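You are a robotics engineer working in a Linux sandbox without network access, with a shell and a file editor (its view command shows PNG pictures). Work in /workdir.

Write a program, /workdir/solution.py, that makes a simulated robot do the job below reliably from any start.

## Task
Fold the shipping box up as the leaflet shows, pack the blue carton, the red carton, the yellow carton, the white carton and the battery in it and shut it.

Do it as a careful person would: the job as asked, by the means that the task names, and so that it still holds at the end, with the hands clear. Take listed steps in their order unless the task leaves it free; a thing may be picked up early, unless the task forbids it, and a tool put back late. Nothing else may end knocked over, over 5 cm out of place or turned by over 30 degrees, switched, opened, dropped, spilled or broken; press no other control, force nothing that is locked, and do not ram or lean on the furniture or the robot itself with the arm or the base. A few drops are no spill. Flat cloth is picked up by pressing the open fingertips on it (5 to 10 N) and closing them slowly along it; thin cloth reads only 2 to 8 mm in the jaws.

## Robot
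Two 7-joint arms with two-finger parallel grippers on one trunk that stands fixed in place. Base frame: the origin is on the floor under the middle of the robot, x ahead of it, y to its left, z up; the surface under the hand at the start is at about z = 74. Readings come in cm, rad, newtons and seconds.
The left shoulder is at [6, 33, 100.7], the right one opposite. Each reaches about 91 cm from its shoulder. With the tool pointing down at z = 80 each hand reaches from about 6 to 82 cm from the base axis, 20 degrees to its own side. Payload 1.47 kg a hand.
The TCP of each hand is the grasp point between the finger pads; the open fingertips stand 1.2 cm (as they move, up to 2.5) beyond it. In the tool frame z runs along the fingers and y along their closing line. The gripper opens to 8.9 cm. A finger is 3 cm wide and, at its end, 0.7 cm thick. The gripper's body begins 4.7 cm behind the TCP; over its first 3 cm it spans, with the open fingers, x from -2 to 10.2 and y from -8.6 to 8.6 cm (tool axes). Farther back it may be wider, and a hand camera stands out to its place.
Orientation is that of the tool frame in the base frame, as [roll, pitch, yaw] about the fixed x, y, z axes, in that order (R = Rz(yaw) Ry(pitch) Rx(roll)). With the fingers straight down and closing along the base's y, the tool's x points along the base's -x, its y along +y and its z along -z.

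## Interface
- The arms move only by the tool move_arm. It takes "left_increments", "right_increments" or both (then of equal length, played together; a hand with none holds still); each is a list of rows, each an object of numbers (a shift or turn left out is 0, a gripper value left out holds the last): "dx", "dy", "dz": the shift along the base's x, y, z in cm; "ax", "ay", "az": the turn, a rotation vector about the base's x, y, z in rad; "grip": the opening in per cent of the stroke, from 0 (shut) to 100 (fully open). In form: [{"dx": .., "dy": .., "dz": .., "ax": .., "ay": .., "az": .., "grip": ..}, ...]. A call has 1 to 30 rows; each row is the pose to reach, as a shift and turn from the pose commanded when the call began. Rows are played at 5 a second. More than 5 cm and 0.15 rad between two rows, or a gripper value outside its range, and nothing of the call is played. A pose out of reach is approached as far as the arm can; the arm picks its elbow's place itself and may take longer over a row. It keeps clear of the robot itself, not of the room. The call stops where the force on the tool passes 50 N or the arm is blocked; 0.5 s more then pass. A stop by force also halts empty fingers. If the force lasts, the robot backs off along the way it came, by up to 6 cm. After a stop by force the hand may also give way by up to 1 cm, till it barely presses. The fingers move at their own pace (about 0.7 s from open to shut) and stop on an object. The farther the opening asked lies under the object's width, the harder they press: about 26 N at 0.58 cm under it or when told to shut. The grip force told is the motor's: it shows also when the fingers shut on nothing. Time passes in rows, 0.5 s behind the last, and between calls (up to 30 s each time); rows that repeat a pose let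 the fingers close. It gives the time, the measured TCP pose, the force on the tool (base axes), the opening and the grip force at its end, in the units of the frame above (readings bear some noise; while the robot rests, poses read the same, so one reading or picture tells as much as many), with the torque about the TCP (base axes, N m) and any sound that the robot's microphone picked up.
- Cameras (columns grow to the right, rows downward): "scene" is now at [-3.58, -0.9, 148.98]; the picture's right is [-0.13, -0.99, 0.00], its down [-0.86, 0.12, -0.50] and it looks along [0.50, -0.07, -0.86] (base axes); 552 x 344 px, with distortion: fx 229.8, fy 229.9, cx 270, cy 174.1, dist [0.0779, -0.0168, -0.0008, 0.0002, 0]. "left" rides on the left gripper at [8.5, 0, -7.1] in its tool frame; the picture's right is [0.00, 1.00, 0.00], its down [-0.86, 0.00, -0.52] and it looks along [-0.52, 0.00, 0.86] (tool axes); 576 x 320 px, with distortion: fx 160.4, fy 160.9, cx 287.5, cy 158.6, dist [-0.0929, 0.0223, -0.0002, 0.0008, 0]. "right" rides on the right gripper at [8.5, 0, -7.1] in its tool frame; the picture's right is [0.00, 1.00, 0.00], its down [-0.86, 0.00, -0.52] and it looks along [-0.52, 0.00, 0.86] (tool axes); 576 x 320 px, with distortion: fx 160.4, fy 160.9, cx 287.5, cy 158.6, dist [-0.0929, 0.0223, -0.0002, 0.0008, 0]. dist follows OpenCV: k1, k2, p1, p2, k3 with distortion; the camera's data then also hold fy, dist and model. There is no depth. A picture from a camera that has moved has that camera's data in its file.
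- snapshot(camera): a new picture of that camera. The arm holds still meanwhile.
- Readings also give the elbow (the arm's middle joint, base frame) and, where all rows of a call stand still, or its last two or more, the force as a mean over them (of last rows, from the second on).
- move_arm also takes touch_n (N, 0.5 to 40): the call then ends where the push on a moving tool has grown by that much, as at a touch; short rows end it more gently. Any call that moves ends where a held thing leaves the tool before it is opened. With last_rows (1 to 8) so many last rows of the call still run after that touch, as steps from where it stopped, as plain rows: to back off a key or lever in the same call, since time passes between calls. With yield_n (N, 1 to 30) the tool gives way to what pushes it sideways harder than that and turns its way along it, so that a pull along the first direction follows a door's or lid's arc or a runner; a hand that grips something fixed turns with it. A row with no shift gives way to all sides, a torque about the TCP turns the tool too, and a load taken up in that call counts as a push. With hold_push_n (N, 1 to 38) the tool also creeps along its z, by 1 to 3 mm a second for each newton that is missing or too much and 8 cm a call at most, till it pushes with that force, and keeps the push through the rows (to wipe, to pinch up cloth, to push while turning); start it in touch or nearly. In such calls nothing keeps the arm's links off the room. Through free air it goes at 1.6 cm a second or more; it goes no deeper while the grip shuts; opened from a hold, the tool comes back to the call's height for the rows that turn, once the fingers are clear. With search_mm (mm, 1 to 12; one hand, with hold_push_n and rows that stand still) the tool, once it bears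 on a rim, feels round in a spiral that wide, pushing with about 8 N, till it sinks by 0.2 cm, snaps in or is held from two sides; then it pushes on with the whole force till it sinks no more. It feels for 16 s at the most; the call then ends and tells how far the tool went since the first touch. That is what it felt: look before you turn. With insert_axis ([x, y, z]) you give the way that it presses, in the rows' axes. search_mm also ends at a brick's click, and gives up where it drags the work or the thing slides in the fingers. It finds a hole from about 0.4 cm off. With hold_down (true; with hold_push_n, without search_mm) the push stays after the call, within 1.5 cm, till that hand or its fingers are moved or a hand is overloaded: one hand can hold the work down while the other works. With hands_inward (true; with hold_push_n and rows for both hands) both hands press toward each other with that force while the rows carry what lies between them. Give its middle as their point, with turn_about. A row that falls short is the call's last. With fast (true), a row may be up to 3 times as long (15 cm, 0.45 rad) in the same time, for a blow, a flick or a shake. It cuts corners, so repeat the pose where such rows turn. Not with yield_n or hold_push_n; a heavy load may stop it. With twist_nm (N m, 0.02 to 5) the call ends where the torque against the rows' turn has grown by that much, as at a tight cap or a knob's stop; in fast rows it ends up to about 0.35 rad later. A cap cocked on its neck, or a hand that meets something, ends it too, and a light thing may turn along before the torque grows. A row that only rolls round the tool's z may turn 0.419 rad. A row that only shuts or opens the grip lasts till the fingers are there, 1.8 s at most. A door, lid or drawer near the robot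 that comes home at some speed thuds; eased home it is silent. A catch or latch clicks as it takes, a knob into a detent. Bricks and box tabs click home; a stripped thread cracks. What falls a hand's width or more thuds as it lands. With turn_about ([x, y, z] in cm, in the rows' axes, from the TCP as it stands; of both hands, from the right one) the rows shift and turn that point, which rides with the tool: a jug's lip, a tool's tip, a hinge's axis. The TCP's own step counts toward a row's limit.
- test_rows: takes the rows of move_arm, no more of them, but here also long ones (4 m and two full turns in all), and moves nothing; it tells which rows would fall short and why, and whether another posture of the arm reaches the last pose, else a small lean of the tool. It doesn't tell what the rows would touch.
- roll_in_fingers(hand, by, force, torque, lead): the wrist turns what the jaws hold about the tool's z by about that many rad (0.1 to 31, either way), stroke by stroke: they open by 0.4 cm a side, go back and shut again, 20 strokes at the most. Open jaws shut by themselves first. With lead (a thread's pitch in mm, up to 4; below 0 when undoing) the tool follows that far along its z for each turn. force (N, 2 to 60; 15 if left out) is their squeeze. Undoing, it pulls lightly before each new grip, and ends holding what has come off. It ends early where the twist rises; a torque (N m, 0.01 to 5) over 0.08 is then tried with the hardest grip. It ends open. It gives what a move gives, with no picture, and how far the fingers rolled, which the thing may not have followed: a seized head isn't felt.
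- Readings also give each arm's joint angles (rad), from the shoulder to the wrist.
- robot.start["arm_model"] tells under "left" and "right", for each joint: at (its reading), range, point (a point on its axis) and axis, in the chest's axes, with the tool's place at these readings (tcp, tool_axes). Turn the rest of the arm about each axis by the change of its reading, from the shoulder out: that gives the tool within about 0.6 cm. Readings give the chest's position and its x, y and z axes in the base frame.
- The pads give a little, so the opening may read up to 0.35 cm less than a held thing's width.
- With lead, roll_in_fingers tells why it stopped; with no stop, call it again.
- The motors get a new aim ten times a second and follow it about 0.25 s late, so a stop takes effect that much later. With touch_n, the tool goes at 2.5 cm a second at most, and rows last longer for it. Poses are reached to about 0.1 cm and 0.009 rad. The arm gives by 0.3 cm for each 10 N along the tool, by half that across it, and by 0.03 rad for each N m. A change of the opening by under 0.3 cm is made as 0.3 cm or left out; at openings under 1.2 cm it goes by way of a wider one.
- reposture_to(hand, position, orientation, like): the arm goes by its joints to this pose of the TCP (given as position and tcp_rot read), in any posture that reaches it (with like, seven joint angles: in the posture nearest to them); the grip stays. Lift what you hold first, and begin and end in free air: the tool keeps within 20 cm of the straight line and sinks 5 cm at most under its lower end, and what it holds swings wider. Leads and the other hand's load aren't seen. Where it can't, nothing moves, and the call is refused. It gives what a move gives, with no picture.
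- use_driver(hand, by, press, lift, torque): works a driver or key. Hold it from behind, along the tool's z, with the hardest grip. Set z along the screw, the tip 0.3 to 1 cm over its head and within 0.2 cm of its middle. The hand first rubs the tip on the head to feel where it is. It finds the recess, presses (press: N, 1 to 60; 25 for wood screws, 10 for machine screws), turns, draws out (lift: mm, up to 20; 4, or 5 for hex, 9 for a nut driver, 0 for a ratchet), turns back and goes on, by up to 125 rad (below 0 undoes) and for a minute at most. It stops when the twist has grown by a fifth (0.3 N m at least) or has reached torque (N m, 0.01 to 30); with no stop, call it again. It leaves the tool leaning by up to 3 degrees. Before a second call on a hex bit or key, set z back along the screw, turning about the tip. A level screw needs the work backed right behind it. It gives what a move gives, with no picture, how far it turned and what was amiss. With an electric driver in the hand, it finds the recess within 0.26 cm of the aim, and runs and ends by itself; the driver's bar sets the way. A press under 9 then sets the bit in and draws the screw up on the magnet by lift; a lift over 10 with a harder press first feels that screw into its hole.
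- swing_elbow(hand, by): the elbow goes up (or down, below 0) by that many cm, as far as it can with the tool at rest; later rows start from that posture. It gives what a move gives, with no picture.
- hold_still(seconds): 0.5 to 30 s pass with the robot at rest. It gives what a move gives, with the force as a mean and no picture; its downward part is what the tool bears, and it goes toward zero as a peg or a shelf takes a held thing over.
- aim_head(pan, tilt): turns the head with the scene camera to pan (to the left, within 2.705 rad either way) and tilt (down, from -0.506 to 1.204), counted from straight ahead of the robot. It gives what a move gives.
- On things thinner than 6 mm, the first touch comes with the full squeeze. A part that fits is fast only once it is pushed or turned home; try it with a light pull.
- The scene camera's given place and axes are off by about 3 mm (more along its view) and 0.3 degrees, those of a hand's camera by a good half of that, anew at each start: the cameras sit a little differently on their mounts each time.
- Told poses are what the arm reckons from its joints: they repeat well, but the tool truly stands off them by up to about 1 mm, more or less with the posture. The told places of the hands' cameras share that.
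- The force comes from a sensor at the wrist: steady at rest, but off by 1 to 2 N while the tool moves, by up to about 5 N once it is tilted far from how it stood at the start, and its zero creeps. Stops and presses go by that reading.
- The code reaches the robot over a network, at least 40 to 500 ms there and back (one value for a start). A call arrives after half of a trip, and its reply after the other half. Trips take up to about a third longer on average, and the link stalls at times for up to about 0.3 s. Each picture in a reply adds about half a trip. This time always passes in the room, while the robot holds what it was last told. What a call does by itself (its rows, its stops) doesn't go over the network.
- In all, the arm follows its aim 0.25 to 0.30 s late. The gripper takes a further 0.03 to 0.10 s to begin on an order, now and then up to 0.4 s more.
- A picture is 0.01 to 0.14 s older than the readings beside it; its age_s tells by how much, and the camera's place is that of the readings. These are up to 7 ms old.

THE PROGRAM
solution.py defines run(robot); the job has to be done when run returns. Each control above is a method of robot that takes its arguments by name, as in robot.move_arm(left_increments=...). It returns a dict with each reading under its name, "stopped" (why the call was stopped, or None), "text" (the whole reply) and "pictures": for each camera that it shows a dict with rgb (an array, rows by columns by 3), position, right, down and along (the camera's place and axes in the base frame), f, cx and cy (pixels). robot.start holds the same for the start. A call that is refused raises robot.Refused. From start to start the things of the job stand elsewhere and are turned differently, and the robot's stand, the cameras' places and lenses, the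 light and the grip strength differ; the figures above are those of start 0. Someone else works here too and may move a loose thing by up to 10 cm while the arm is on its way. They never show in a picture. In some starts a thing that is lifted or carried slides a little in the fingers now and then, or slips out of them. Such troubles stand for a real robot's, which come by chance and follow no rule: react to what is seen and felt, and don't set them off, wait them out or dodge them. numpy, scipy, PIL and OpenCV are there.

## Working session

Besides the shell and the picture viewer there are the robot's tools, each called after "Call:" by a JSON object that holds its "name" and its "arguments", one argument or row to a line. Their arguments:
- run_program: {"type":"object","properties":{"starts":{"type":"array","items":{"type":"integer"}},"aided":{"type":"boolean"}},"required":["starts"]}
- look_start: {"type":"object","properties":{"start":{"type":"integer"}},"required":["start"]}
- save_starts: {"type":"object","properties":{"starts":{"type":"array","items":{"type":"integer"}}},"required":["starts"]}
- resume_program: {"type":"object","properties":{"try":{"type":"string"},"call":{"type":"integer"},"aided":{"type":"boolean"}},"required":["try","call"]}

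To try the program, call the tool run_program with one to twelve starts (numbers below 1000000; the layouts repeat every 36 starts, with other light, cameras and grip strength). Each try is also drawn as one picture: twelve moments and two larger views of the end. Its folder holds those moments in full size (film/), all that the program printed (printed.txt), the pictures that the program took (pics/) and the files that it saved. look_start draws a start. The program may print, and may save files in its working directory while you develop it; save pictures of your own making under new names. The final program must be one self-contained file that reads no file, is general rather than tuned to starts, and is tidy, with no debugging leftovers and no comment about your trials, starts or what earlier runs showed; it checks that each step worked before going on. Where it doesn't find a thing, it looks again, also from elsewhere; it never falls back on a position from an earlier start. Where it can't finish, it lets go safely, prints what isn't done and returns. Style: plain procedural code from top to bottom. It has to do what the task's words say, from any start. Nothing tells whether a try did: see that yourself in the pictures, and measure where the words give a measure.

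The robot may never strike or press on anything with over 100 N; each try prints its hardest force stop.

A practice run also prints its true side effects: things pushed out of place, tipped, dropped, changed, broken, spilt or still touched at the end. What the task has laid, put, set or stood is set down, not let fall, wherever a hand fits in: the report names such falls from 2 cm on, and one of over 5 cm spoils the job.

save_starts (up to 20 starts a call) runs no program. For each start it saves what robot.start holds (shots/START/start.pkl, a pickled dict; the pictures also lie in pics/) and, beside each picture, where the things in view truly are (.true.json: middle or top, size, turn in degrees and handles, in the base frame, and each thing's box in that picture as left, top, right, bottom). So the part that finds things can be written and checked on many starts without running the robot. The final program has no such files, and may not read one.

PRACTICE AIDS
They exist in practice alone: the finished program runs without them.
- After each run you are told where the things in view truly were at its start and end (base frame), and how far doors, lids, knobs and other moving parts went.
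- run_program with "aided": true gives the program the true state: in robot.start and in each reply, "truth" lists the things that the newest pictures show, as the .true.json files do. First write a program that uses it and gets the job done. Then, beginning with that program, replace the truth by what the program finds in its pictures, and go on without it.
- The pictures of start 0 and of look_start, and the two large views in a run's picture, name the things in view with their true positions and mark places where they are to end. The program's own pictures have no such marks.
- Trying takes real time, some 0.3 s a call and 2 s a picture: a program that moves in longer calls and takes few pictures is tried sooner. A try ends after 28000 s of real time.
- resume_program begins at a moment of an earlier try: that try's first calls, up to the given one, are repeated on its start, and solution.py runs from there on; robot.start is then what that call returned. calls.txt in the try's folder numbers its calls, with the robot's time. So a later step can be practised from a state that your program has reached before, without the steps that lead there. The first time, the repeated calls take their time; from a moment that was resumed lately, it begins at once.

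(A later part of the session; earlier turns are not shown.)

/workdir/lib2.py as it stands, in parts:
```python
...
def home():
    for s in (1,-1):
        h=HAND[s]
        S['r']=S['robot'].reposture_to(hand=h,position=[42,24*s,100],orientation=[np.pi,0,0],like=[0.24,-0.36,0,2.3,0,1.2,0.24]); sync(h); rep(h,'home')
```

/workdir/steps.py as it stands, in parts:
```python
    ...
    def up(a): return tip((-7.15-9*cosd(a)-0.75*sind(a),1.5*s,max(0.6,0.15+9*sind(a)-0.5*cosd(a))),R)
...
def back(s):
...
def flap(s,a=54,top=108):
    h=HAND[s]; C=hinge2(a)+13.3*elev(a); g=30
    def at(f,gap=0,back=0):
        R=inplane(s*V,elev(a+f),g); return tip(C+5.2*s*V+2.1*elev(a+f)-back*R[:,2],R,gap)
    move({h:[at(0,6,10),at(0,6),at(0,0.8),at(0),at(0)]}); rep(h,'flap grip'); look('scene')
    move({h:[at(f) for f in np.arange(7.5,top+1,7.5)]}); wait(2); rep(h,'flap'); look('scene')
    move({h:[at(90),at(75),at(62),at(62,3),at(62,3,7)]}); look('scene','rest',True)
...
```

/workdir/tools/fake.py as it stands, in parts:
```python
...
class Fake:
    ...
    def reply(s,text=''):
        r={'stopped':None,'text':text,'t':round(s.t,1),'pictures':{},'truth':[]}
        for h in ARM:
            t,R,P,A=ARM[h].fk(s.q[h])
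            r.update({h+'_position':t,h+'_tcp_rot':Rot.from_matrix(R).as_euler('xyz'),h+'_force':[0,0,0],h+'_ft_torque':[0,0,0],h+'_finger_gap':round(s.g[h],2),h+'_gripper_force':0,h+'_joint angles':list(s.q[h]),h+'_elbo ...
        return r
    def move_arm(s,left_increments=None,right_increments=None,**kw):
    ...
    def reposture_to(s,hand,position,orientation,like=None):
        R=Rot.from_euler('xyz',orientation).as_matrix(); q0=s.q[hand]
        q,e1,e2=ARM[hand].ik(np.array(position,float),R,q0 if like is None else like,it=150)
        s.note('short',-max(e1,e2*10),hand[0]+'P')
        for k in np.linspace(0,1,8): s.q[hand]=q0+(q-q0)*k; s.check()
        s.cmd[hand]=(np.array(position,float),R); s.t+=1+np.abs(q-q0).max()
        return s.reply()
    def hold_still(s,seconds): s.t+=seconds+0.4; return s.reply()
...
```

```bash
mkdir -p /workdir/src && cd /workdir/src && cat > a_motion.py <<'E'
"""Folds the shipping box as its leaflet shows, packs four cartons and a battery in it and shuts it.

Lengths are in cm and angles in degrees.  Most places are given in the box frame: its origin lies on the table under
the middle of the box's floor, u points to the lid, v to the left and z up.  A hand is named by its side, LEFT (+1) or
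RIGHT (-1).  A pose is a tuple of the TCP's position and rotation in the base frame and the opening of the jaws.
"""
import re
from types import SimpleNamespace

import cv2
import numpy as np
from scipy import ndimage
from scipy.spatial.transform import Rotation

LEFT, RIGHT = 1, -1
HAND = {LEFT: "left", RIGHT: "right"}
U, V, Z = np.eye(3)
TABLE = 74.0
STROKE = 8.88
FINGERS_DOWN = np.diag([-1.0, 1.0, -1.0])
ELBOW_UP = [0.24, -0.36, 0.0, 2.3, 0.0, 1.2, 0.24]

# The things to pack: size, place in the box (u, v) and the direction of their long side there.
ITEMS = {
    "blue carton": ((8.8, 3.0, 2.1), (0.3, -5.4), 0),
    "red carton": ((8.8, 3.0, 2.1), (0.3, 5.4), 0),
    "yellow carton": ((5.8, 2.4, 1.8), (1.0, 0.0), 90),
    "white carton": ((5.2, 2.7, 2.0), (-2.85, 0.0), 90),
    "battery": ((4.8, 2.6, 1.7), (4.85, 0.0), 90),
}

# What the robot knows at present: its last reply, the poses it has commanded, and where the things are.
S = SimpleNamespace()


class Snag(Exception):
    """A step went wrong in a way that a new look and another go may mend."""


class Stuck(Exception):
    """The job cannot be finished."""


# ---------------------------------------------------------------- geometry

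def sind(angle):
    return np.sin(np.radians(angle))


def cosd(angle):
    return np.cos(np.radians(angle))


def wrap(angle, period=360):
    return (angle + period / 2) % period - period / 2


def bearing(vector):
    return np.degrees(np.arctan2(vector[1], vector[0]))


def level(angle):
    """The level unit vector with this bearing."""
    return np.array([cosd(angle), sind(angle), 0.0])


def slope(angle):
    """The unit vector that rises from u by this angle."""
    return np.array([cosd(angle), 0.0, sind(angle)])


def turn(axis, angle):
    return Rotation.from_rotvec(np.radians(angle) * np.asarray(axis, float)).as_matrix()


def frame(x, y, yaw, tilt=0.0):
    """Origin and axes of a thing on the table; a tilt tips the box about the foot of its front wall."""
    flat = turn(Z, yaw)
    axes = flat @ turn(V, -tilt)
    return np.array([x, y, TABLE]) + (axes - flat) @ U * 7.3, axes


def to_base(points):
    origin, axes = frame(*S.box)
    return origin + np.asarray(points, float) @ axes.T


def to_box(points):
    origin, axes = frame(*S.box)
    return (np.asarray(points, float) - origin) @ axes


def lean(toward=0, tilt=0, camera=0):
    """Tool rotation: fingers down, the hand camera at that bearing, and the wrist tilted toward another."""
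    return turn(level(toward + 90), tilt) @ turn(Z, camera + 180) @ FINGERS_DOWN


def fingertip(rotation, gap, finger=None):
    """From the TCP to the point between the fingertips, or to the tip of the pad that lies toward `finger`."""
    length = np.interp(gap, [0, 0.89, 2.22, 4.44, 6.66, STROKE], [2.45, 2.51, 2.53, 2.37, 1.96, 1.23])
    side = 0 if finger is None else np.sign(rotation[:, 1] @ finger)
    return rotation @ [0, side * gap / 2, length]


def tip(point, rotation, gap=0.0, finger=None):
    """The pose that puts the fingertips at a point, with point and rotation given in the box frame."""
    return to_base(point - fingertip(rotation, gap, finger)), frame(*S.box)[1] @ rotation, gap


def with_gap(pose, gap):
    return pose[0], pose[1], gap


def shifted(pose, shift):
    return pose[0] + frame(*S.box)[1] @ shift, pose[1], pose[2]


def raised(s, height):
    """The hand's pose, moved straight up until the TCP is at least that high over the table."""
    position, rotation, gap = S.aim[s]
    return position + Z * max(0, TABLE + height - position[2]), rotation, gap


def shoulder(s):
    return np.array([6.0, 33.0 * s, 100.7])


def overreach(s, pose):
    """How far a pose lies beyond what the arm reaches with some bend left in its elbow."""
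    arm = pose[0] - 27 * pose[1][:, 2] - shoulder(s)
    along = arm @ pose[1][:, 2]
    return np.hypot(along, np.sqrt(arm @ arm - along ** 2) - 7.6) - 62.5


# ---------------------------------------------------------------- readings and motion

def reading(s, name):
    return S.reply[f"{HAND[s]}_{name}"]


def measured(s):
    return np.array(reading(s, "position"), float), Rotation.from_euler("xyz", reading(s, "tcp_rot")).as_matrix()


def tip_place(s, finger=None):
    position, rotation = measured(s)
    return to_box(position) + fingertip(frame(*S.box)[1].T @ rotation, reading(s, "finger_gap"), finger)


def force(s):
    """The force on the tool, in the box frame."""
    return np.array(reading(s, "force"), float) @ frame(*S.box)[1]


def resync(s):
    """Takes the commanded pose from the measured one, allowing for how the arm gives under its load."""
    position, rotation = measured(s)
    load = np.array(reading(s, "force"), float)
    if np.linalg.norm(load) > 3:
        position = position - 0.015 * (load + rotation[:, 2] * (rotation[:, 2] @ load))
    S.aim[s] = position, rotation, S.aim[s][2]


def make_rows(paths, step):
    """Fills in the way points of one or both hands with poses near enough to each other to be rows."""
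    paths = {s: path if isinstance(path, list) else [path] for s, path in paths.items()}
    rows = [{s: S.aim[s] for s in paths}]
    for i in range(max(len(path) for path in paths.values())):
        start, legs, count = rows[-1], {}, 1
        for s, path in paths.items():
            position, rotation, gap = path[min(i, len(path) - 1)]
            spin = Rotation.from_matrix(rotation @ start[s][1].T).as_rotvec()
            legs[s] = position - start[s][0], spin, gap - start[s][2]
            count = max(count, np.linalg.norm(legs[s][0]) / step, np.linalg.norm(spin) / 0.14, abs(legs[s][2]) / 1.8)
        count = int(np.ceil(count))
        for part in np.arange(1, count + 1) / count:
            rows.append({s: (start[s][0] + part * shift, Rotation.from_rotvec(part * spin).as_matrix() @ start[s][1],
                             start[s][2] + part * opening) for s, (shift, spin, opening) in legs.items()})
    return rows[1:]


def increment(s, pose):
    spin = Rotation.from_matrix(pose[1] @ S.aim[s][1].T).as_rotvec()
    values = [*(pose[0] - S.aim[s][0]), *spin, np.clip(100 * pose[2] / STROKE, 0, 100)]
    return dict(zip(("dx", "dy", "dz", "ax", "ay", "az", "grip"), map(float, values)))


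def play(paths, step=4.0, touch=None, carrying=False):
    """Moves one or both hands through their way points.  Returns whether a touch ended the move early."""
    rows = make_rows(paths, step)
    while rows:
        count = 1
        while count < min(30, len(rows)) and all(np.trace(rows[count][s][1] @ S.aim[s][1].T) > -0.8 for s in paths):
            count += 1
        call = {f"{HAND[s]}_increments": [increment(s, row[s]) for row in rows[:count]] for s in paths}
        if touch:
            call["touch_n"] = touch
        S.reply = S.robot.move_arm(**call)
        S.clicks += sum(line.count("click") for line in S.reply["text"].splitlines() if line.startswith("heard"))
        stop = S.reply["stopped"]
        in_row = re.search(r"stopped in row (\d+)", S.reply["text"])
        if stop and in_row:
            count = max(1, min(count, int(in_row.group(1))))
        S.aim.update(rows[count - 1])
        rows = rows[count:]
        short = [s for s in paths
                 if np.linalg.norm(measured(s)[0] - S.aim[s][0]) > 0.8 + 0.1 * np.linalg.norm(force(s))]
        if not stop and not short:
            continue
        last = {s: S.aim[s] for s in paths}
        for s in HAND if stop else short:
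            resync(s)
        if not stop:
            raise Snag("an arm fell short of its pose")
        if "left the tool" in stop and not carrying:
            # Card that slides off a finger is reported like a lost load: finish the row and go on.
            rows = make_rows(last, step) + rows
        elif touch and "touch" in stop:
            return True
        else:
            raise Snag(stop)
    return False


def wait(seconds):
    S.reply = S.robot.hold_still(seconds=seconds)


def set_posture(s, pose):
    """Goes to a pose in free air by the joints, with the elbow up and the wrist unwound."""
    angles = Rotation.from_matrix(pose[1]).as_euler("xyz")
    try:
        S.reply = S.robot.reposture_to(hand=HAND[s], position=pose[0].tolist(), orientation=angles.tolist(),
                                       like=ELBOW_UP)
    except S.robot.Refused:
        play({s: with_gap(pose, S.aim[s][2])})
    resync(s)


def watch_pose(point, camera, height):
    """Fingertips that high over a point of the table (base frame), the camera looking down at that bearing from them."""
    rotation = lean(camera + 180, 20, camera)
    return np.array([point[0], point[1], TABLE + height]) - fingertip(rotation, 0), rotation, 0.0


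def park_pose(s):
    return watch_pose((S.box[0] + 1, S.box[1] + 21 * s), 0, 17)


def park(*hands):
    """Takes hands up and beside the box, where their cameras see it and they are out of each other's way."""
    play({s: [raised(s, 13), with_gap(park_pose(s), S.aim[s][2]), park_pose(s)] for s in hands})
    for s in hands:
        resync(s)
        if max(abs(reading(s, "joint angles")[k]) for k in (2, 4)) > 0.7:
            set_posture(s, park_pose(s))
E
cat > c_steps.py <<'E'

# ---------------------------------------------------------------- holding and moving the box

def brace(s, push=np.zeros(3)):
    """Brings the hand that bears on the box's floor to 24 N down and to the given level push on the card."""
    load = force(s)
    play({s: shifted(S.aim[s], np.r_[(load + push)[:2] / 14, (load[2] - 24) / 30])}, step=0.3)


def hold_floor(s):
    """Pins the box to the table with the shut fingers, leaning away from the other hand."""
    rotation = lean(90 * s, 25)
    play({s: [tip((1, s, z), rotation) for z in (10, 7)]})
    play({s: tip((1, s, -0.3), rotation)}, touch=8)
    if tip_place(s)[2] > 0.9:
        raise Snag("something lies under the holding hand")
    brace(s)
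    if force(s)[2] < 15:
        brace(s)


def hold_front(s, depth=1.9):
    """Grips the finished front wall, leaning away from the other hand."""
    rotation = lean(90 * s, 25, -90 * s)
    grip = np.array([-6.8, 4.5 * s, depth])
    play({s: [tip(grip - back * rotation[:, 2], rotation, 2.6) for back in (9, 6.5 - depth)]})
    if play({s: tip(grip, rotation, 2.6)}, touch=6):
        raise Snag("the fingers missed the front wall")
    play({s: [tip(grip, rotation, gap) for gap in (1.4, 0, 0)]})
    if not 0.6 < reading(s, "finger_gap") < 1.4:
        raise Snag("the front wall is not between the fingers")


def take_hold(s, hold):
    """Sees to it that hand s holds the box in the given way and that the other hand has looked where the box is."""
    for _ in range(3):
        if S.holder == (s, hold):
            return
        let_go()
        before = S.box[:2]
        S.holder = s, hold
        hold(s)
        look_at_box()
        if np.hypot(*np.subtract(S.box[:2], before)) > 1.5:
            let_go()
    raise Snag("the box does not stay put")


def let_go():
    """Takes the holding hand off the box."""
    if S.holder:
        s, hold = S.holder
        S.holder = None
        position, rotation, _ = S.aim[s]
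        gap = 0 if hold is hold_floor else 2.6
        play({s: [(position, rotation, gap)] * 2 + [(position - 7 * rotation[:, 2], rotation, gap)]})
        park(s)


def box_path(*places):
    """The holding hand's poses that take the box through these places (x, y, yaw, tilt)."""
    position, rotation, gap = S.aim[S.holder[0]]
    origin, axes = frame(*S.box)
    frames = [frame(*place) for place in places]
    return [(o + a @ axes.T @ (position - origin), a @ axes.T @ rotation, gap) for o, a in frames]


def move_box(x, y, yaw, tilt=0.0):
    goal = np.array([x, y, yaw, tilt])
    count = int(np.abs((goal - S.box) / [1.2, 1.2, 4, 4]).max()) + 1
    play({S.holder[0]: box_path(*np.linspace(S.box, goal, count + 1)[1:])})
    S.box = tuple(goal)


def item_outline(name):
    """Points round the foot of an item, in the base frame."""
    x, y, yaw, size = S.items[name]
    return np.array([[x, y, TABLE] + level(yaw) * i * size[0] / 2 + level(yaw + 90) * j * size[1] / 2
                     for i in (-1, -0.5, 0, 0.5, 1) for j in (-1, 1)])


def loose_outlines():
    loose = [item_outline(name) for name in S.items if name not in S.packed]
    return np.vstack(loose) if loose else np.full((1, 3), 1e3)


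def open_spots(shifts):
    """The places, among these shifts, that the box can be slid to and turned at without touching anything."""
    here, things = np.array(S.box[:2]), loose_outlines()[:, :2]
    room = min(13.2, np.linalg.norm(things - here, axis=1).min())
    spots = [here]
    for shift in shifts:
        way = here + np.linspace(0, 1, 8)[:, None] * shift
        in_lane = abs((way[-1] - S.blank[:2]) @ level(S.blank[2] + 90)[:2]) < 10
        if in_lane and way[-1, 0] > S.table_front + 10 and np.linalg.norm(way[:, None] - things, axis=2).min() >= room:
            spots.append(way[-1])
    return spots


def spots_around():
    return open_spots([np.array([i, j]) for i in range(-12, 13) for j in range(-12, 13) if np.hypot(i, j) <= 12])


def awkwardness(spot):
    """How far a place of the box lies from where both hands work best."""
    return np.hypot(1.5 * (spot[0] - 43), spot[1])


def handy_spot():
    return min(spots_around(), key=awkwardness)


def draw_near():
    """Slides the box along its own length toward the robot, so that the flat lid stays on free table."""
    spots = open_spots([-level(S.box[2])[:2] * way for way in np.arange(2, 10.1, 0.5)])
    spot = min(spots, key=lambda p: abs(p[0] - 45))
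    if abs(spot[0] - S.box[0]) > 0.5:
        move_box(*spot, S.box[2])
        look_at_box()


# ---------------------------------------------------------------- folding

def lift_edge(s, hinge, out, width, camera, angles, shrink):
    """Raises the free edge of a panel that lies flat: one pad pushes on the edge and takes it up by friction."""
    way = level(out)

    def at(radius, angle=0, z=0.05):
        point = hinge + way * radius * cosd(angle) + Z * (z + radius * sind(angle))
        return tip(point, lean(out, 6 + angle / 3, camera), 6, way)

    brace(-s, 4 * way)
    # The finger comes down over the card and goes out over the edge, so that it cannot land on a thing beside it.
    play({s: [at(width - 1.5, z=9), at(width - 1.5, z=3), at(width - 1.5, z=1.5), at(width - 1, z=0.9)]})
    radius = width - 0.7
    play({s: [at(width + 1.7, z=0.9)] + [at(width + 0.7, z=z) for z in (0.7, 0.2, -0.15, -0.3)]
          + [at(width, z=-0.35)] + [at(radius, z=z) for z in (-0.4, -0.25, -0.15, -0.05, 0.05)]}, step=1)
    radius -= np.clip((10 - force(s) @ way) / 12, -0.5, 0.6)
    play({s: [at(radius)] * 2 + [at(radius - shrink * angle / 50, angle) for angle in angles]})
    lifted = force(s) @ way > 1.5
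    play({s: shifted(S.aim[s], 2.5 * way + 0.5 * Z)}, step=1)
    if not lifted:
        raise Snag("the edge slid off the finger")


def fold_side(s):
    """Stands a side wall up.  It is bent far over and held there, since the crease springs back."""
    take_hold(-s, hold_floor)
    if S.fold[f"{HAND[s]} side"] < 14:
        lift_edge(s, 9.15 * s * V, 90 * s, 4.85, 0, np.r_[1:15:2, 16:53:4], 0)
    rotation = lean(90 * s, 33)

    def at(angle):
        height = max(0.6, 0.15 + 3.8 * sind(angle) - 0.5 * cosd(angle))
        return tip((0, s * (9.15 + 3.8 * cosd(angle) + 0.5 * sind(angle)), height), rotation)

    play({s: [tip((0, 16.8 * s, 4.5), rotation), tip((0, 15 * s, 1.7), rotation), tip((0, 14.3 * s, 0.7), rotation)]
          + [at(angle) for angle in np.linspace(15, 144, 14)]}, step=2.5)
    wait(6)
    play({s: [at(angle) for angle in (130, 115, 100, 90, 80, 70)] + [tip((0, 14 * s, 9), rotation)]}, step=2.5)


def fold_ear(s, end):
    """Swings an ear (end -1: front, +1: back) into the box and pinches it toward its side wall to set the crease."""
    take_hold(-s, hold_floor if end < 0 else hold_front)
    rotation = lean(180, 0 if end < 0 else 12)
    inner = -s * V
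    wall = 9.2 + 2.5 * cosd(min(90, S.fold[f"{HAND[s]} side"]))

    def at(angle, z=2.6, aside=0):
        u = 8.32 + 4.2 * cosd(angle) + 0.15 * sind(angle)
        v = wall - 4.2 * sind(angle) + 0.15 * cosd(angle) + (0.9 if angle < 90 else 0) + aside
        return tip((end * u, s * v, z), rotation, 6.5, inner)

    def pinch(gap, z=2.6):
        return tip((end * 1.6, s * (9.3 - gap), z), rotation, gap, inner)

    play({s: [at(0, 9, 1.6), at(0, 6, 1.6)]})
    if play({s: at(0, aside=1.6)}, touch=6):
        raise Snag("a finger came down on something")
    play({s: [at(angle) for angle in np.linspace(0, 115, 12)] + [pinch(4.5), pinch(3), pinch(1.7)]}, step=2.5)
    wait(3)
    play({s: [pinch(4), pinch(4, 9)]}, step=2.5)


def clamp_side(s):
    """Changes the holding hand from the floor to its side wall, which it holds upright."""
    upright, inward = lean(), lean(-90 * s, 1.5)
    S.holder = s, clamp_side
    play({s: [raised(s, 9), tip((2.5, 9.7 * s, 7), upright, 4), tip((2.5, 9.7 * s, 2), upright, 4),
              tip((2.5, 9.7 * s, 1), upright, 4)]
          + [tip((2.5, 9.15 * s, z), inward, gap) for z, gap in ((0.9, 0.8), (0.9, 0), (0.9, 0), (0.55, 0))]})
    if not 0.1 < reading(s, "finger_gap") < 0.7:
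        raise Snag("the side wall is not between the fingers")


def fold_front(s):
    """Raises the front wall, rolls its inner half over the ears and presses the tabs into the floor."""
    take_hold(-s, hold_floor)
    camera, v = 90 * s, 1.5 * s
    curled = S.fold["wall top"] + S.fold["inner wall"] > 50
    if S.fold["front wall"] < 12:
        lift_edge(s, -7.15 * U, 180, 10.15, camera, np.r_[1:12:1.2, 13:30:2, 32:54:3], 0.6)
    clamp_side(-s)
    slanted, upright = lean(180, 31, camera), lean(0, 0, camera)

    def behind(angle):
        height = max(0.6, 0.15 + 9 * sind(angle) - 0.5 * cosd(angle))
        return tip((-7.15 - 9 * cosd(angle) - 0.75 * sind(angle), v, height), slanted)

    def over(angle):
        """The inner finger takes the inner wall round the wall's top while the outer one backs the wall."""
        tilt = np.interp(angle, [50, 115], [31, 0])
        top = np.array([-7.15, v, 4.97]) + 0.69 * slope(90 - np.interp(angle, [0, 20, 90, 180], [0, 12, 52, 62]))
        point = (top + np.interp(angle, [70, 160], [4.2, 3.7]) * slope(90 - angle)
                 + (0.15 + max(0, 0.7 * cosd(angle + tilt))) * slope(180 - angle))
        return tip(point, lean(180, tilt, camera), np.clip((point[0] + 7.3) / cosd(tilt), 0, 6), U)

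    if curled:
        play({s: [tip((-8.2, v, 11), upright, 8.5), tip((-9.0, v, 9), upright, 7.5), tip((-9, v, 4), upright, 7.5)]})
    else:
        play({s: [tip((-20.5, v, 6), slanted), tip((-18.4, v, 2), slanted), tip((-17.7, v, 0.8), slanted)]
              + [behind(angle) for angle in np.linspace(10, 88, 10)]}, step=2.5)
    for first in (5, 65, 125):
        play({s: [over(angle) for angle in range(first, first + 60, 5)]})
        if np.linalg.norm(force(s)) > 18:
            raise Snag("the inner wall jams")
    pinch = tip((-6.8, v, 1.6), upright)
    play({s: [pinch] * 3})
    if not 0.7 < reading(s, "finger_gap") < 1.25:
        raise Snag("the inner wall is not down against the front wall")
    seat_tabs(s)


def seat_tabs(s):
    """While hand s pinches the doubled front wall, the other presses on its top until both tabs click home."""
    other, pinch = -s, S.aim[s]
    rotation = lean(90 * other, 35)
    opened = with_gap(S.aim[other], 3.1)
    S.holder = None
    play({other: [opened, shifted(opened, 8 * Z), tip((-3, 8.5 * other, 10), rotation)]
          + [tip((-6.6, 6.5 * other, z), rotation) for z in (8, 6.5, 5.8, 5.3, 4.9, 4.6)]})
    S.clicks = 0
    for z in (4.2, 3.9, 3.65, 3.4):
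        play({other: tip((-6.6, 6.5 * other, z), rotation)}, step=0.2)
        if S.clicks >= 2 or np.linalg.norm(force(other)) > 40:
            break
    play({s: shifted(pinch, -0.8 * Z)}, step=0.2)
    play({s: [with_gap(shifted(pinch, -0.5 * Z), 1.3)] * 2 + [with_gap(pinch, 3.1), with_gap(shifted(pinch, 8 * Z), 3.1)]})
    play({other: [tip((-6.6, 6.5 * other, z), rotation) for z in (4.8, 5.6, 9)]})
    park(other)


def lid_hinge(wall):
    """The crease between the back wall, at this angle, and the lid."""
    return np.array([7.15, 0, 0.15]) + 4.8 * slope(wall)


def raise_back(s):
    """Tips the box so that a finger gets under the lid, sets it down again and pushes the back wall upright."""
    take_hold(-s, hold_front)
    move_box(*S.box[:3], 20)
    move_box(*handy_spot(), -20 * -s, 20)
    flat = (*S.box[:3], 0.0)
    lowering = box_path(*[(*flat[:3], tilt) for tilt in (15, 10, 5, 0)])
    S.box = flat

    def at(angle):
        tilt = np.interp(angle, [36, 60], [50, 72])
        height = 0.15 + 11.3 * sind(angle) - (2.3 * cosd(tilt) + 1.1) / sind(tilt)
        return tip((8.75 + 11.3 * cosd(angle), 10.5 * s, height), lean(90 * s, tilt))

    play({s: [tip((17.5, 20 * s, 11), lean(90 * s, 50)), tip((17.5, 16 * s, 4.5), lean(90 * s, 50)), at(34)]}, step=3)
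    play({s: [at(angle) for angle in (34, 36, 40, 45)], -s: lowering})
    play({s: [at(angle) for angle in np.linspace(50, 97, 9)]})
    wait(4)
    play({s: [at(angle) for angle in np.linspace(90, 50, 5)] + [tip((16, 19 * s, 10), lean(90 * s, 65))]})


def in_plane(out, along, skew, flip):
    """Tool rotation that lies in a panel's plane and comes in from its edge `out`, skewed toward `along`."""
    z = -(cosd(skew) * out + sind(skew) * along)
    x = flip * (sind(skew) * out - cosd(skew) * along)
    return np.array([x, np.cross(z, x), z]).T


def crease(s, at, first, last, rest):
    """Grips a panel of the lid by its faces, bends it from the first angle to the last and eases it back to rest."""
    play({s: [at(first, 7, 10), at(first, 7), at(first, 0.8), at(first), at(first)]})
    if not 0.1 < reading(s, "finger_gap") < 0.7:
        play({s: [at(first, 7), at(first, 7, 10)]})
        raise Snag("the card is not between the fingers")
    play({s: [at(angle) for angle in np.linspace(first, last, int((last - first) / 7.5) + 2)[1:]]})
    wait(2)
    play({s: [at(angle) for angle in np.linspace(last, rest, 5)[1:]] + [at(rest, 3), at(rest, 3, 8)]})


def fold_flap(s):
    take_hold(-s, hold_front)
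    face_lid(s)
    lid = S.fold["back wall"] + S.fold["lid"]
    hinge = lid_hinge(S.fold["back wall"]) + 13.3 * slope(lid) + 5.2 * s * V

    def at(angle, gap=0, back=0):
        rotation = in_plane(s * V, slope(lid + angle), 30, 1)
        return tip(hinge + 2.1 * slope(lid + angle) - back * rotation[:, 2], rotation, gap)

    crease(s, at, max(15, S.fold["lid flap"]), 112, 62)


def fold_wing(s):
    take_hold(-s, hold_front)
    face_lid(s)
    lid = S.fold["back wall"] + S.fold["lid"]
    hinge = lid_hinge(S.fold["back wall"]) + 8.6 * slope(lid) + 8.76 * s * V

    def at(angle, gap=0, back=0):
        out = s * V * cosd(angle) + slope(lid + 90) * sind(angle)
        rotation = in_plane(out, slope(lid), 20, -1)
        return tip(hinge + 1.3 * out - back * rotation[:, 2], rotation, gap)

    crease(s, at, max(20, S.fold[f"{HAND[s]} lid wing"]), 104, 58)


def face_lid(s):
    """Turns the box so that the lid comes within easy reach of hand s."""
    if abs(S.box[2] - 20 * s) > 8:
        move_box(*handy_spot(), 20 * s)
        look_at_box()


# ---------------------------------------------------------------- packing

def hand_points(pose):
    """Points on the outside of the fingers, the gripper, its camera and the wrist, in the base frame."""
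    position, rotation, gap = pose
    finger = ((0, 0), (0, 0.7), (2, 0), (2, 1.2), (3.5, 1.3), (5, 2.8), (6, 3.7), (7.5, 4.2), (9, 4.2))
    points = [(x, side * (gap / 2 + out), -back) for back, out in finger for x in (-1.45, 0, 1.45) for side in (-1, 1)]
    points += [(x, y, -7.2) for x in (-3, 0, 3) for y in (-4, -2, 0, 2, 4)]
    points += [(x, y, z) for x, z in ((5, -8), (7.3, -7.5), (9.3, -8.5), (11.2, -10), (10, -13)) for y in (-3, 0, 3)]
    points += [(5 * cosd(a), 5 * sind(a), -back) for a in range(0, 360, 45) for back in (13, 18, 24, 30)]
    return position + fingertip(rotation, gap) + np.array(points) @ rotation.T


def grip_pose(point, camera, tilt, gap, back=0.0):
    """Fingers round a thing that stands at a point (base frame), leaning away from the camera's bearing."""
    rotation = lean(camera + 180, tilt, camera)
    fingers = point + Z * (0.5 + 1.1 * sind(tilt)) - back * rotation[:, 2]
    return fingers - fingertip(rotation, gap), rotation, gap


def unwound(s, point, camera):
    """The camera's bearing counted so that it stays within the wrist's range, and how far it turns the wrist."""
    outward = bearing(point - shoulder(s))
    return outward + wrap(camera - outward), abs(wrap(camera - outward))


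def choose_grip(s, name, heights):
    """The easiest grip on an item that the arm reaches without touching anything else."""
    x, y, yaw, size = S.items[name]
    point, options = np.array([x, y, TABLE + ground(x, y)]), []
    for skew in (0, -15, 15, -30, 30) + ((-75, 75, 90) if size[0] < 6.5 else ()):
        lengthwise = abs(skew) > 45
        width = size[0] if lengthwise else size[1]
        off = abs(wrap(skew, 90))
        span = width * cosd(off) + size[1] * sind(off) if lengthwise else width / cosd(off) + 2.9 * sind(off) / cosd(off)
        for slack in (2.0, 1.0):
            gap = min(span + slack, STROKE - 0.1)
            for flip in (0, 180):
                camera, winding = unwound(s, point, yaw + skew + flip)
                for tilt in (0, 14, 28, 42) if winding < 135 else ():
                    pose = grip_pose(point, camera, tilt, gap)
                    direct = not lengthwise and tilt < 30
                    cost = (off / 15 + tilt / 14 + winding / 120 + (2 - slack) + 5 * (not direct)
                            + 5 * max(0, overreach(s, pose)) + 4 * collisions(heights, hand_points(pose)))
                    options.append((cost, SimpleNamespace(point=point, camera=camera, tilt=tilt, gap=gap, width=width,
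                                                          direct=direct)))
    return min(options, key=lambda option: option[0])[1]


def swing(start, end, tilt, gap, back=0.0):
    """Way points from one (point, camera bearing) to another, turning the wrist the way the bearings say."""
    count = int(abs(end[1] - start[1]) / 45) + 1
    return [grip_pose(start[0] + (end[0] - start[0]) * k, start[1] + (end[1] - start[1]) * k, tilt, gap, back)
            for k in np.arange(1, count + 1) / count]


def camera_bearing(s):
    return unwound(s, S.aim[s][0], bearing(S.aim[s][1][:, 0]))[0]


def pick(s, name, grip):
    """Closes the fingers on an item, after a last look from just above it."""
    point = np.array([*S.items[name][:2], grip.point[2]])
    start = S.aim[s][0] * [1, 1, 0] + Z * (TABLE + 16), camera_bearing(s)
    above = point + 15 * Z - level(grip.camera) * 6 * sind(grip.tilt)
    play({s: swing(start, (above, grip.camera), grip.tilt, grip.gap)
          + [grip_pose(point, grip.camera, grip.tilt, grip.gap, 6)]})
    x, y, yaw, _ = S.items[name]
    look_at_item(s, name)
    if np.hypot(S.items[name][0] - x, S.items[name][1] - y) > 1.2 or abs(wrap(S.items[name][2] - yaw, 180)) > 12:
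        raise Snag(f"the {name} has moved")
    grip.point = np.array([*S.items[name][:2], point[2]])
    grip.camera += wrap(S.items[name][2] - yaw, 180)
    play({s: [grip_pose(grip.point, grip.camera, grip.tilt, grip.gap, back) for back in (5, 3)]})
    if play({s: grip_pose(grip.point, grip.camera, grip.tilt, grip.gap)}, touch=5):
        raise Snag(f"a finger came down on something at the {name}")
    near = grip_pose(grip.point, grip.camera, grip.tilt, grip.width + 0.3)
    play({s: [near, with_gap(near, 0), with_gap(near, 0)]}, step=0.1)
    if abs(reading(s, "finger_gap") - grip.width) > 0.5:
        play({s: [with_gap(near, grip.gap)] * 2})
        raise Snag(f"the {name} is not between the fingers")


def carry(s, grip, goal, camera):
    """Takes the gripped item round the lid and over the walls to a point, and sets it down there."""
    start, end = to_box(grip.point), to_box(goal)
    side = np.sign(start[1]) if abs(start[1]) > 6 else s
    corners = []
    if start[0] > 4 and abs(start[1]) < 21 and np.abs(start[:2]).max() > 10:
        corners.append((start[0], 21 * side, 0))
    if start[0] > 4 and np.abs(start[:2]).max() > 10 and abs(end[1]) < 10:
        corners.append((2, 21 * side, 0))
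    way = [grip.point] + [to_base(corner) for corner in corners]
    if not corners:
        way.append((grip.point + goal) / 2)
    clear = 7.2 * Z
    poses = [grip_pose(grip.point + Z, grip.camera, grip.tilt, grip.width)]
    poses += [grip_pose(point + clear, grip.camera, grip.tilt, grip.width) for point in way]
    poses += swing((way[-1] + clear, grip.camera), (goal + clear, camera), grip.tilt, grip.width)
    play({s: [with_gap(pose, 0) for pose in poses]}, carrying=True)
    play({s: with_gap(grip_pose(goal + 3 * Z, camera, grip.tilt, grip.width), 0)}, step=1.5, carrying=True)
    play({s: with_gap(grip_pose(goal - 0.05 * Z, camera, grip.tilt, grip.width), 0)}, step=0.4, touch=3, carrying=True)
    if tip_place(s)[2] > end[2] + 2.2:
        raise Snag("the item does not go down")
    opened = with_gap(S.aim[s], reading(s, "finger_gap") + 0.7)
    play({s: [opened] * 2 + [(opened[0] - back * opened[1][:, 2], *opened[1:]) for back in (2, 8)]})


def free_spot(s, name, grip, heights):
    """A bare place on the table, well within reach, where an item can be set down to be gripped anew."""
    spots = [grip.point + (i, j, 0) for i in range(-20, 21, 2) for j in range(-20, 21, 2)]

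    def cost(point):
        upright = grip_pose(point, 0, 0, 0)
        beside = abs(to_box(point)[1]) < 17 or to_box(point)[1] * s < 0
        return (np.linalg.norm(point - grip.point) / 10 + max(0, overreach(s, upright) + 2) + 10 * beside
                + 10 * (point[0] < S.table_front + 6) + max(0, 9 - elbow_room(heights, point)))

    return min(spots, key=cost) * [1, 1, 0] + TABLE * Z


def in_place(name):
    """Whether an item lies in the box where it leaves room for the others and for the lid's wings and flap."""
    _, place, direction = ITEMS[name]
    x, y, yaw, _ = S.items[name]
    off = np.abs(to_box((x, y, TABLE))[:2] - place) / ((1.2, 0.7) if direction == 0 else (0.7, 1.2))
    return off.max() < 1 and abs(wrap(yaw - S.box[2] - direction, 180)) < 12


def pack(name):
    """One go at bringing an item to its place in the box."""
    s = visit_item(name)
    if in_place(name):
        return
    heights = height_map(name)
    grip = choose_grip(s, name, heights)
    pick(s, name, grip)
    if grip.direct:
        _, place, direction = ITEMS[name]
        goal = to_base((*place, 0.3))
        camera = unwound(s, goal, S.box[2] - s * direction)[0]
    else:
        goal = free_spot(s, name, grip, heights)
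        camera = unwound(s, goal, S.box[2] - 90 * s if grip.tilt < 30 else grip.camera)[0]
    carry(s, grip, goal, camera)
    S.items[name] = (goal[0], goal[1], camera + (90 if grip.width > 4 else 0), S.items[name][3])
    look_at_item(s, name)


def place_for_packing():
    """Puts the box where both hands reach into it and its open lid hangs over none of the items."""
    things = loose_outlines()

    def cost(place):
        origin, axes = frame(*place)
        u, v, _ = ((things - origin) @ axes).T
        gaps = np.hypot(np.maximum(np.abs(u - 15) - 7, 0), np.maximum(np.abs(v) - 11, 0))
        far = max(overreach(s, grip_pose(origin + 5 * axes[:, 0], 0, 0, 0)) for s in HAND)
        return awkwardness(place) / 10 + abs(place[2]) / 15 + max(0, 8 - gaps.min()) + 3 * max(0, far)

    move_box(*min(((*spot, yaw) for spot in spots_around() for yaw in range(-40, 41, 5)), key=cost))


# ---------------------------------------------------------------- shutting

def cradle(s, wall, lid, out, ahead, gap, back=0.0, shift=(0, 0, 0)):
    """Half-open fingers straddling the crease between lid and wing: one behind the lid, one outside the wing."""
    wrist = np.array([0, sind(35) * s, cosd(35)])
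    y = np.array([-0.6, 0.66 * s, -0.46])
    y -= wrist * (y @ wrist)
    y /= np.linalg.norm(y)
    x = np.cross(y, wrist) * np.sign(np.cross(y, wrist)[0])
    rotation = np.array([x, np.cross(x, wrist), -wrist]).T
    wing = lid_hinge(wall) + 9.5 * slope(wall + lid) + ahead * slope(wall + lid + 90) + (8.76 + out) * s * V + shift
    return tip(wing + 1.45 * x - gap / 2 * y + back * wrist, rotation, gap)


def shut_wings():
    """Both hands raise the lid, squeeze its wings in and lower them between the side walls."""
    def both(path, step=4.0):
        play({s: path(s) for s in HAND}, step)

    def sag(lid):
        return np.interp(lid, [15, 55], [0, -0.4]), 0, np.interp(lid, [0, 8, 25, 50], [0, -0.25, -0.25, 0])

    start = S.fold["back wall"] + S.fold["lid"] - 9
    both(lambda s: [cradle(s, start, 0, 1.7, 0, 3, back) for back in (9, 0)])
    both(lambda s: [cradle(s, wall, 0, 1.7, 1.65 * (wall - start) / (90 - start), 3)
                    for wall in np.linspace(start, 90, 7)[1:]], 2)
    both(lambda s: [cradle(s, 90, 2, *squeeze) for squeeze in
                    ((1.0, 1.75, 3.2), (0.5, 2.1, 3.8), (-0.1, 2.4, 4.2), (-0.4, 2.4, 4.2))])
    for angles in ((8, 14, 20), (26, 32, 38), (44, 50, 56, 62)):
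        both(lambda s: [cradle(s, 90, lid, -0.4, 2.4, 4.2, shift=sag(lid)) for lid in angles])
        if max(np.linalg.norm(force(s)) for s in HAND) > 12:
            both(lambda s: [cradle(s, 90, lid, 1.0, 2.4, 4.2) for lid in (angles[0], angles[0] / 2, 0)])
            raise Snag("a wing stands on a wall")
    both(lambda s: [cradle(s, 90, 62, 1.0, 2.4, 4.2, back, sag(62)) for back in (0, 10)])


def tuck_flap(s):
    """Bends the flap in behind the front wall and presses the lid home, while the other hand backs the box."""
    other, camera, v = -s, -90 * s, 2.5 * s
    backing, start = lean(90 * other, 25), S.fold["back wall"] + S.fold["lid"] - 90

    def on_flap(lid, flap, radius, up=0):
        point = lid_hinge(90) + 13.3 * slope(90 + lid) + radius * slope(90 + lid + flap) + 0.15 * slope(lid + flap)
        return tip(point + v * V + up * Z, lean(180, 30, camera), 3.4, -U)

    play({other: [tip(point, backing) for point in ((11, 12 * other, 14), (11, 4 * other, 7), (10.5, 2 * other, 3),
                                                    (8.5, 2 * other, 3))],
          s: [on_flap(start, 45, 3, 8)] + [on_flap(start, 45, 3, 5)] * 3})
    play({s: [on_flap(start, *bend) for bend in ((45, 3), (65, 3), (80, 2.8), (95, 2.6), (105, 2.5), (112, 2.5))]
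          + [on_flap(lid, 112, 2.4) for lid in np.linspace(start, 75, 6)[1:]]})
    u = tip_place(s, U)[0]

    def on_lid(z, tilt=0, gap=5.6):
        return tip((u, v, z), lean(180, tilt, camera), gap, U)

    play({s: [on_lid(7.1, 24, 3.8), on_lid(6.7, 15, 4.4), on_lid(6.2, 8, 5.2), on_lid(5.6)]})
    for z in (5.2, 4.9, 4.75):
        play({s: on_lid(z)}, step=0.2)
        if force(s)[2] > 6:
            break
    wait(2)
    play({s: on_lid(10), other: tip((11, 2 * other, 3), backing)})
    play({other: tip((11, 6 * other, 11), backing)})


# ---------------------------------------------------------------- the job

def attempt(what, action, done, tries=3):
    """Does a step until a look shows that it has worked."""
    for _ in range(tries):
        if done():
            return
        stage(what)
        try:
            action()
        except (Snag, S.robot.Refused) as snag:
            print(f"{what}: {snag}")
            back_off()
        park(*[s for s in HAND if not S.holder or s != S.holder[0]])
        look_at_box()
    if not done():
        raise Stuck(what)


def back_off():
    """Opens the fingers and draws both hands back along their own axes."""
    S.holder = None
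    for s in HAND:
        resync(s)
        position, rotation, _ = S.aim[s]
        gap = min(STROKE, reading(s, "finger_gap") + 1.5)
        play({s: [(position, rotation, gap), (position - 8 * rotation[:, 2], rotation, gap)]}, step=2)


def folded(panel, angle):
    return lambda: S.fold[panel] > angle


def fold_box():
    # The front wall is worked with the camera outward, which the wrist on one side allows better than the other.
    first = LEFT if S.box[2] < bearing(S.box) else RIGHT
    for s in (first, -first):
        attempt(f"folding up the {HAND[s]} side", lambda: fold_side(s), folded(f"{HAND[s]} side", 68))
    for s in (-first, first):
        attempt(f"folding in the {HAND[s]} front ear", lambda: fold_ear(s, -1), folded(f"{HAND[s]} front ear", 80))
    attempt("locking the front wall", lambda: fold_front(first), folded("front wall", 80), 4)
    attempt("folding in the left back ear", lambda: (take_hold(RIGHT, hold_front), draw_near(), fold_ear(LEFT, 1)),
            folded("left back ear", 80))
    attempt("folding in the right back ear", lambda: fold_ear(RIGHT, 1), folded("right back ear", 80))
    attempt("raising the back wall", lambda: raise_back(RIGHT), folded("back wall", 30))
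    attempt("folding the lid's flap", lambda: fold_flap(RIGHT), folded("lid flap", 48))
    for s in (RIGHT, LEFT):
        attempt(f"folding the {HAND[s]} wing", lambda: fold_wing(s), folded(f"{HAND[s]} lid wing", 45))


def pack_box():
    stage("place")
    take_hold(RIGHT, hold_front)
    place_for_packing()
    let_go()
    look_at_box()
    for name in ITEMS:
        attempt(f"packing the {name}", lambda: pack(name), lambda: name in S.items and in_place(name), 6)
        S.packed.append(name)


def hold_packed(s):
    hold_front(s, 3.2)


def shut_box():
    stage("square")
    spot = handy_spot()
    if abs(S.box[2]) > 8 or awkwardness(S.box) > awkwardness(spot) + 3:
        take_hold(RIGHT, hold_packed)
        move_box(*spot, 0)
        let_go()
        look_at_box()
    attempt("lowering the wings into the box", shut_wings, folded("lid", 40))
    attempt("tucking in the flap", lambda: tuck_flap(LEFT), folded("lid", 84))


def run(robot):
    S.robot, S.reply = robot, robot.start
    S.aim = {s: (*measured(s), min(STROKE, reading(s, "finger_gap"))) for s in HAND}
    S.holder, S.clicks, S.packed, S.items = None, 0, [], {}
    try:
        survey()
        fold_box()
        pack_box()
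        shut_box()
    except Stuck as stuck:
        print(f"Not finished: gave up at {stuck}.")
E
```

```text
(no output)
```

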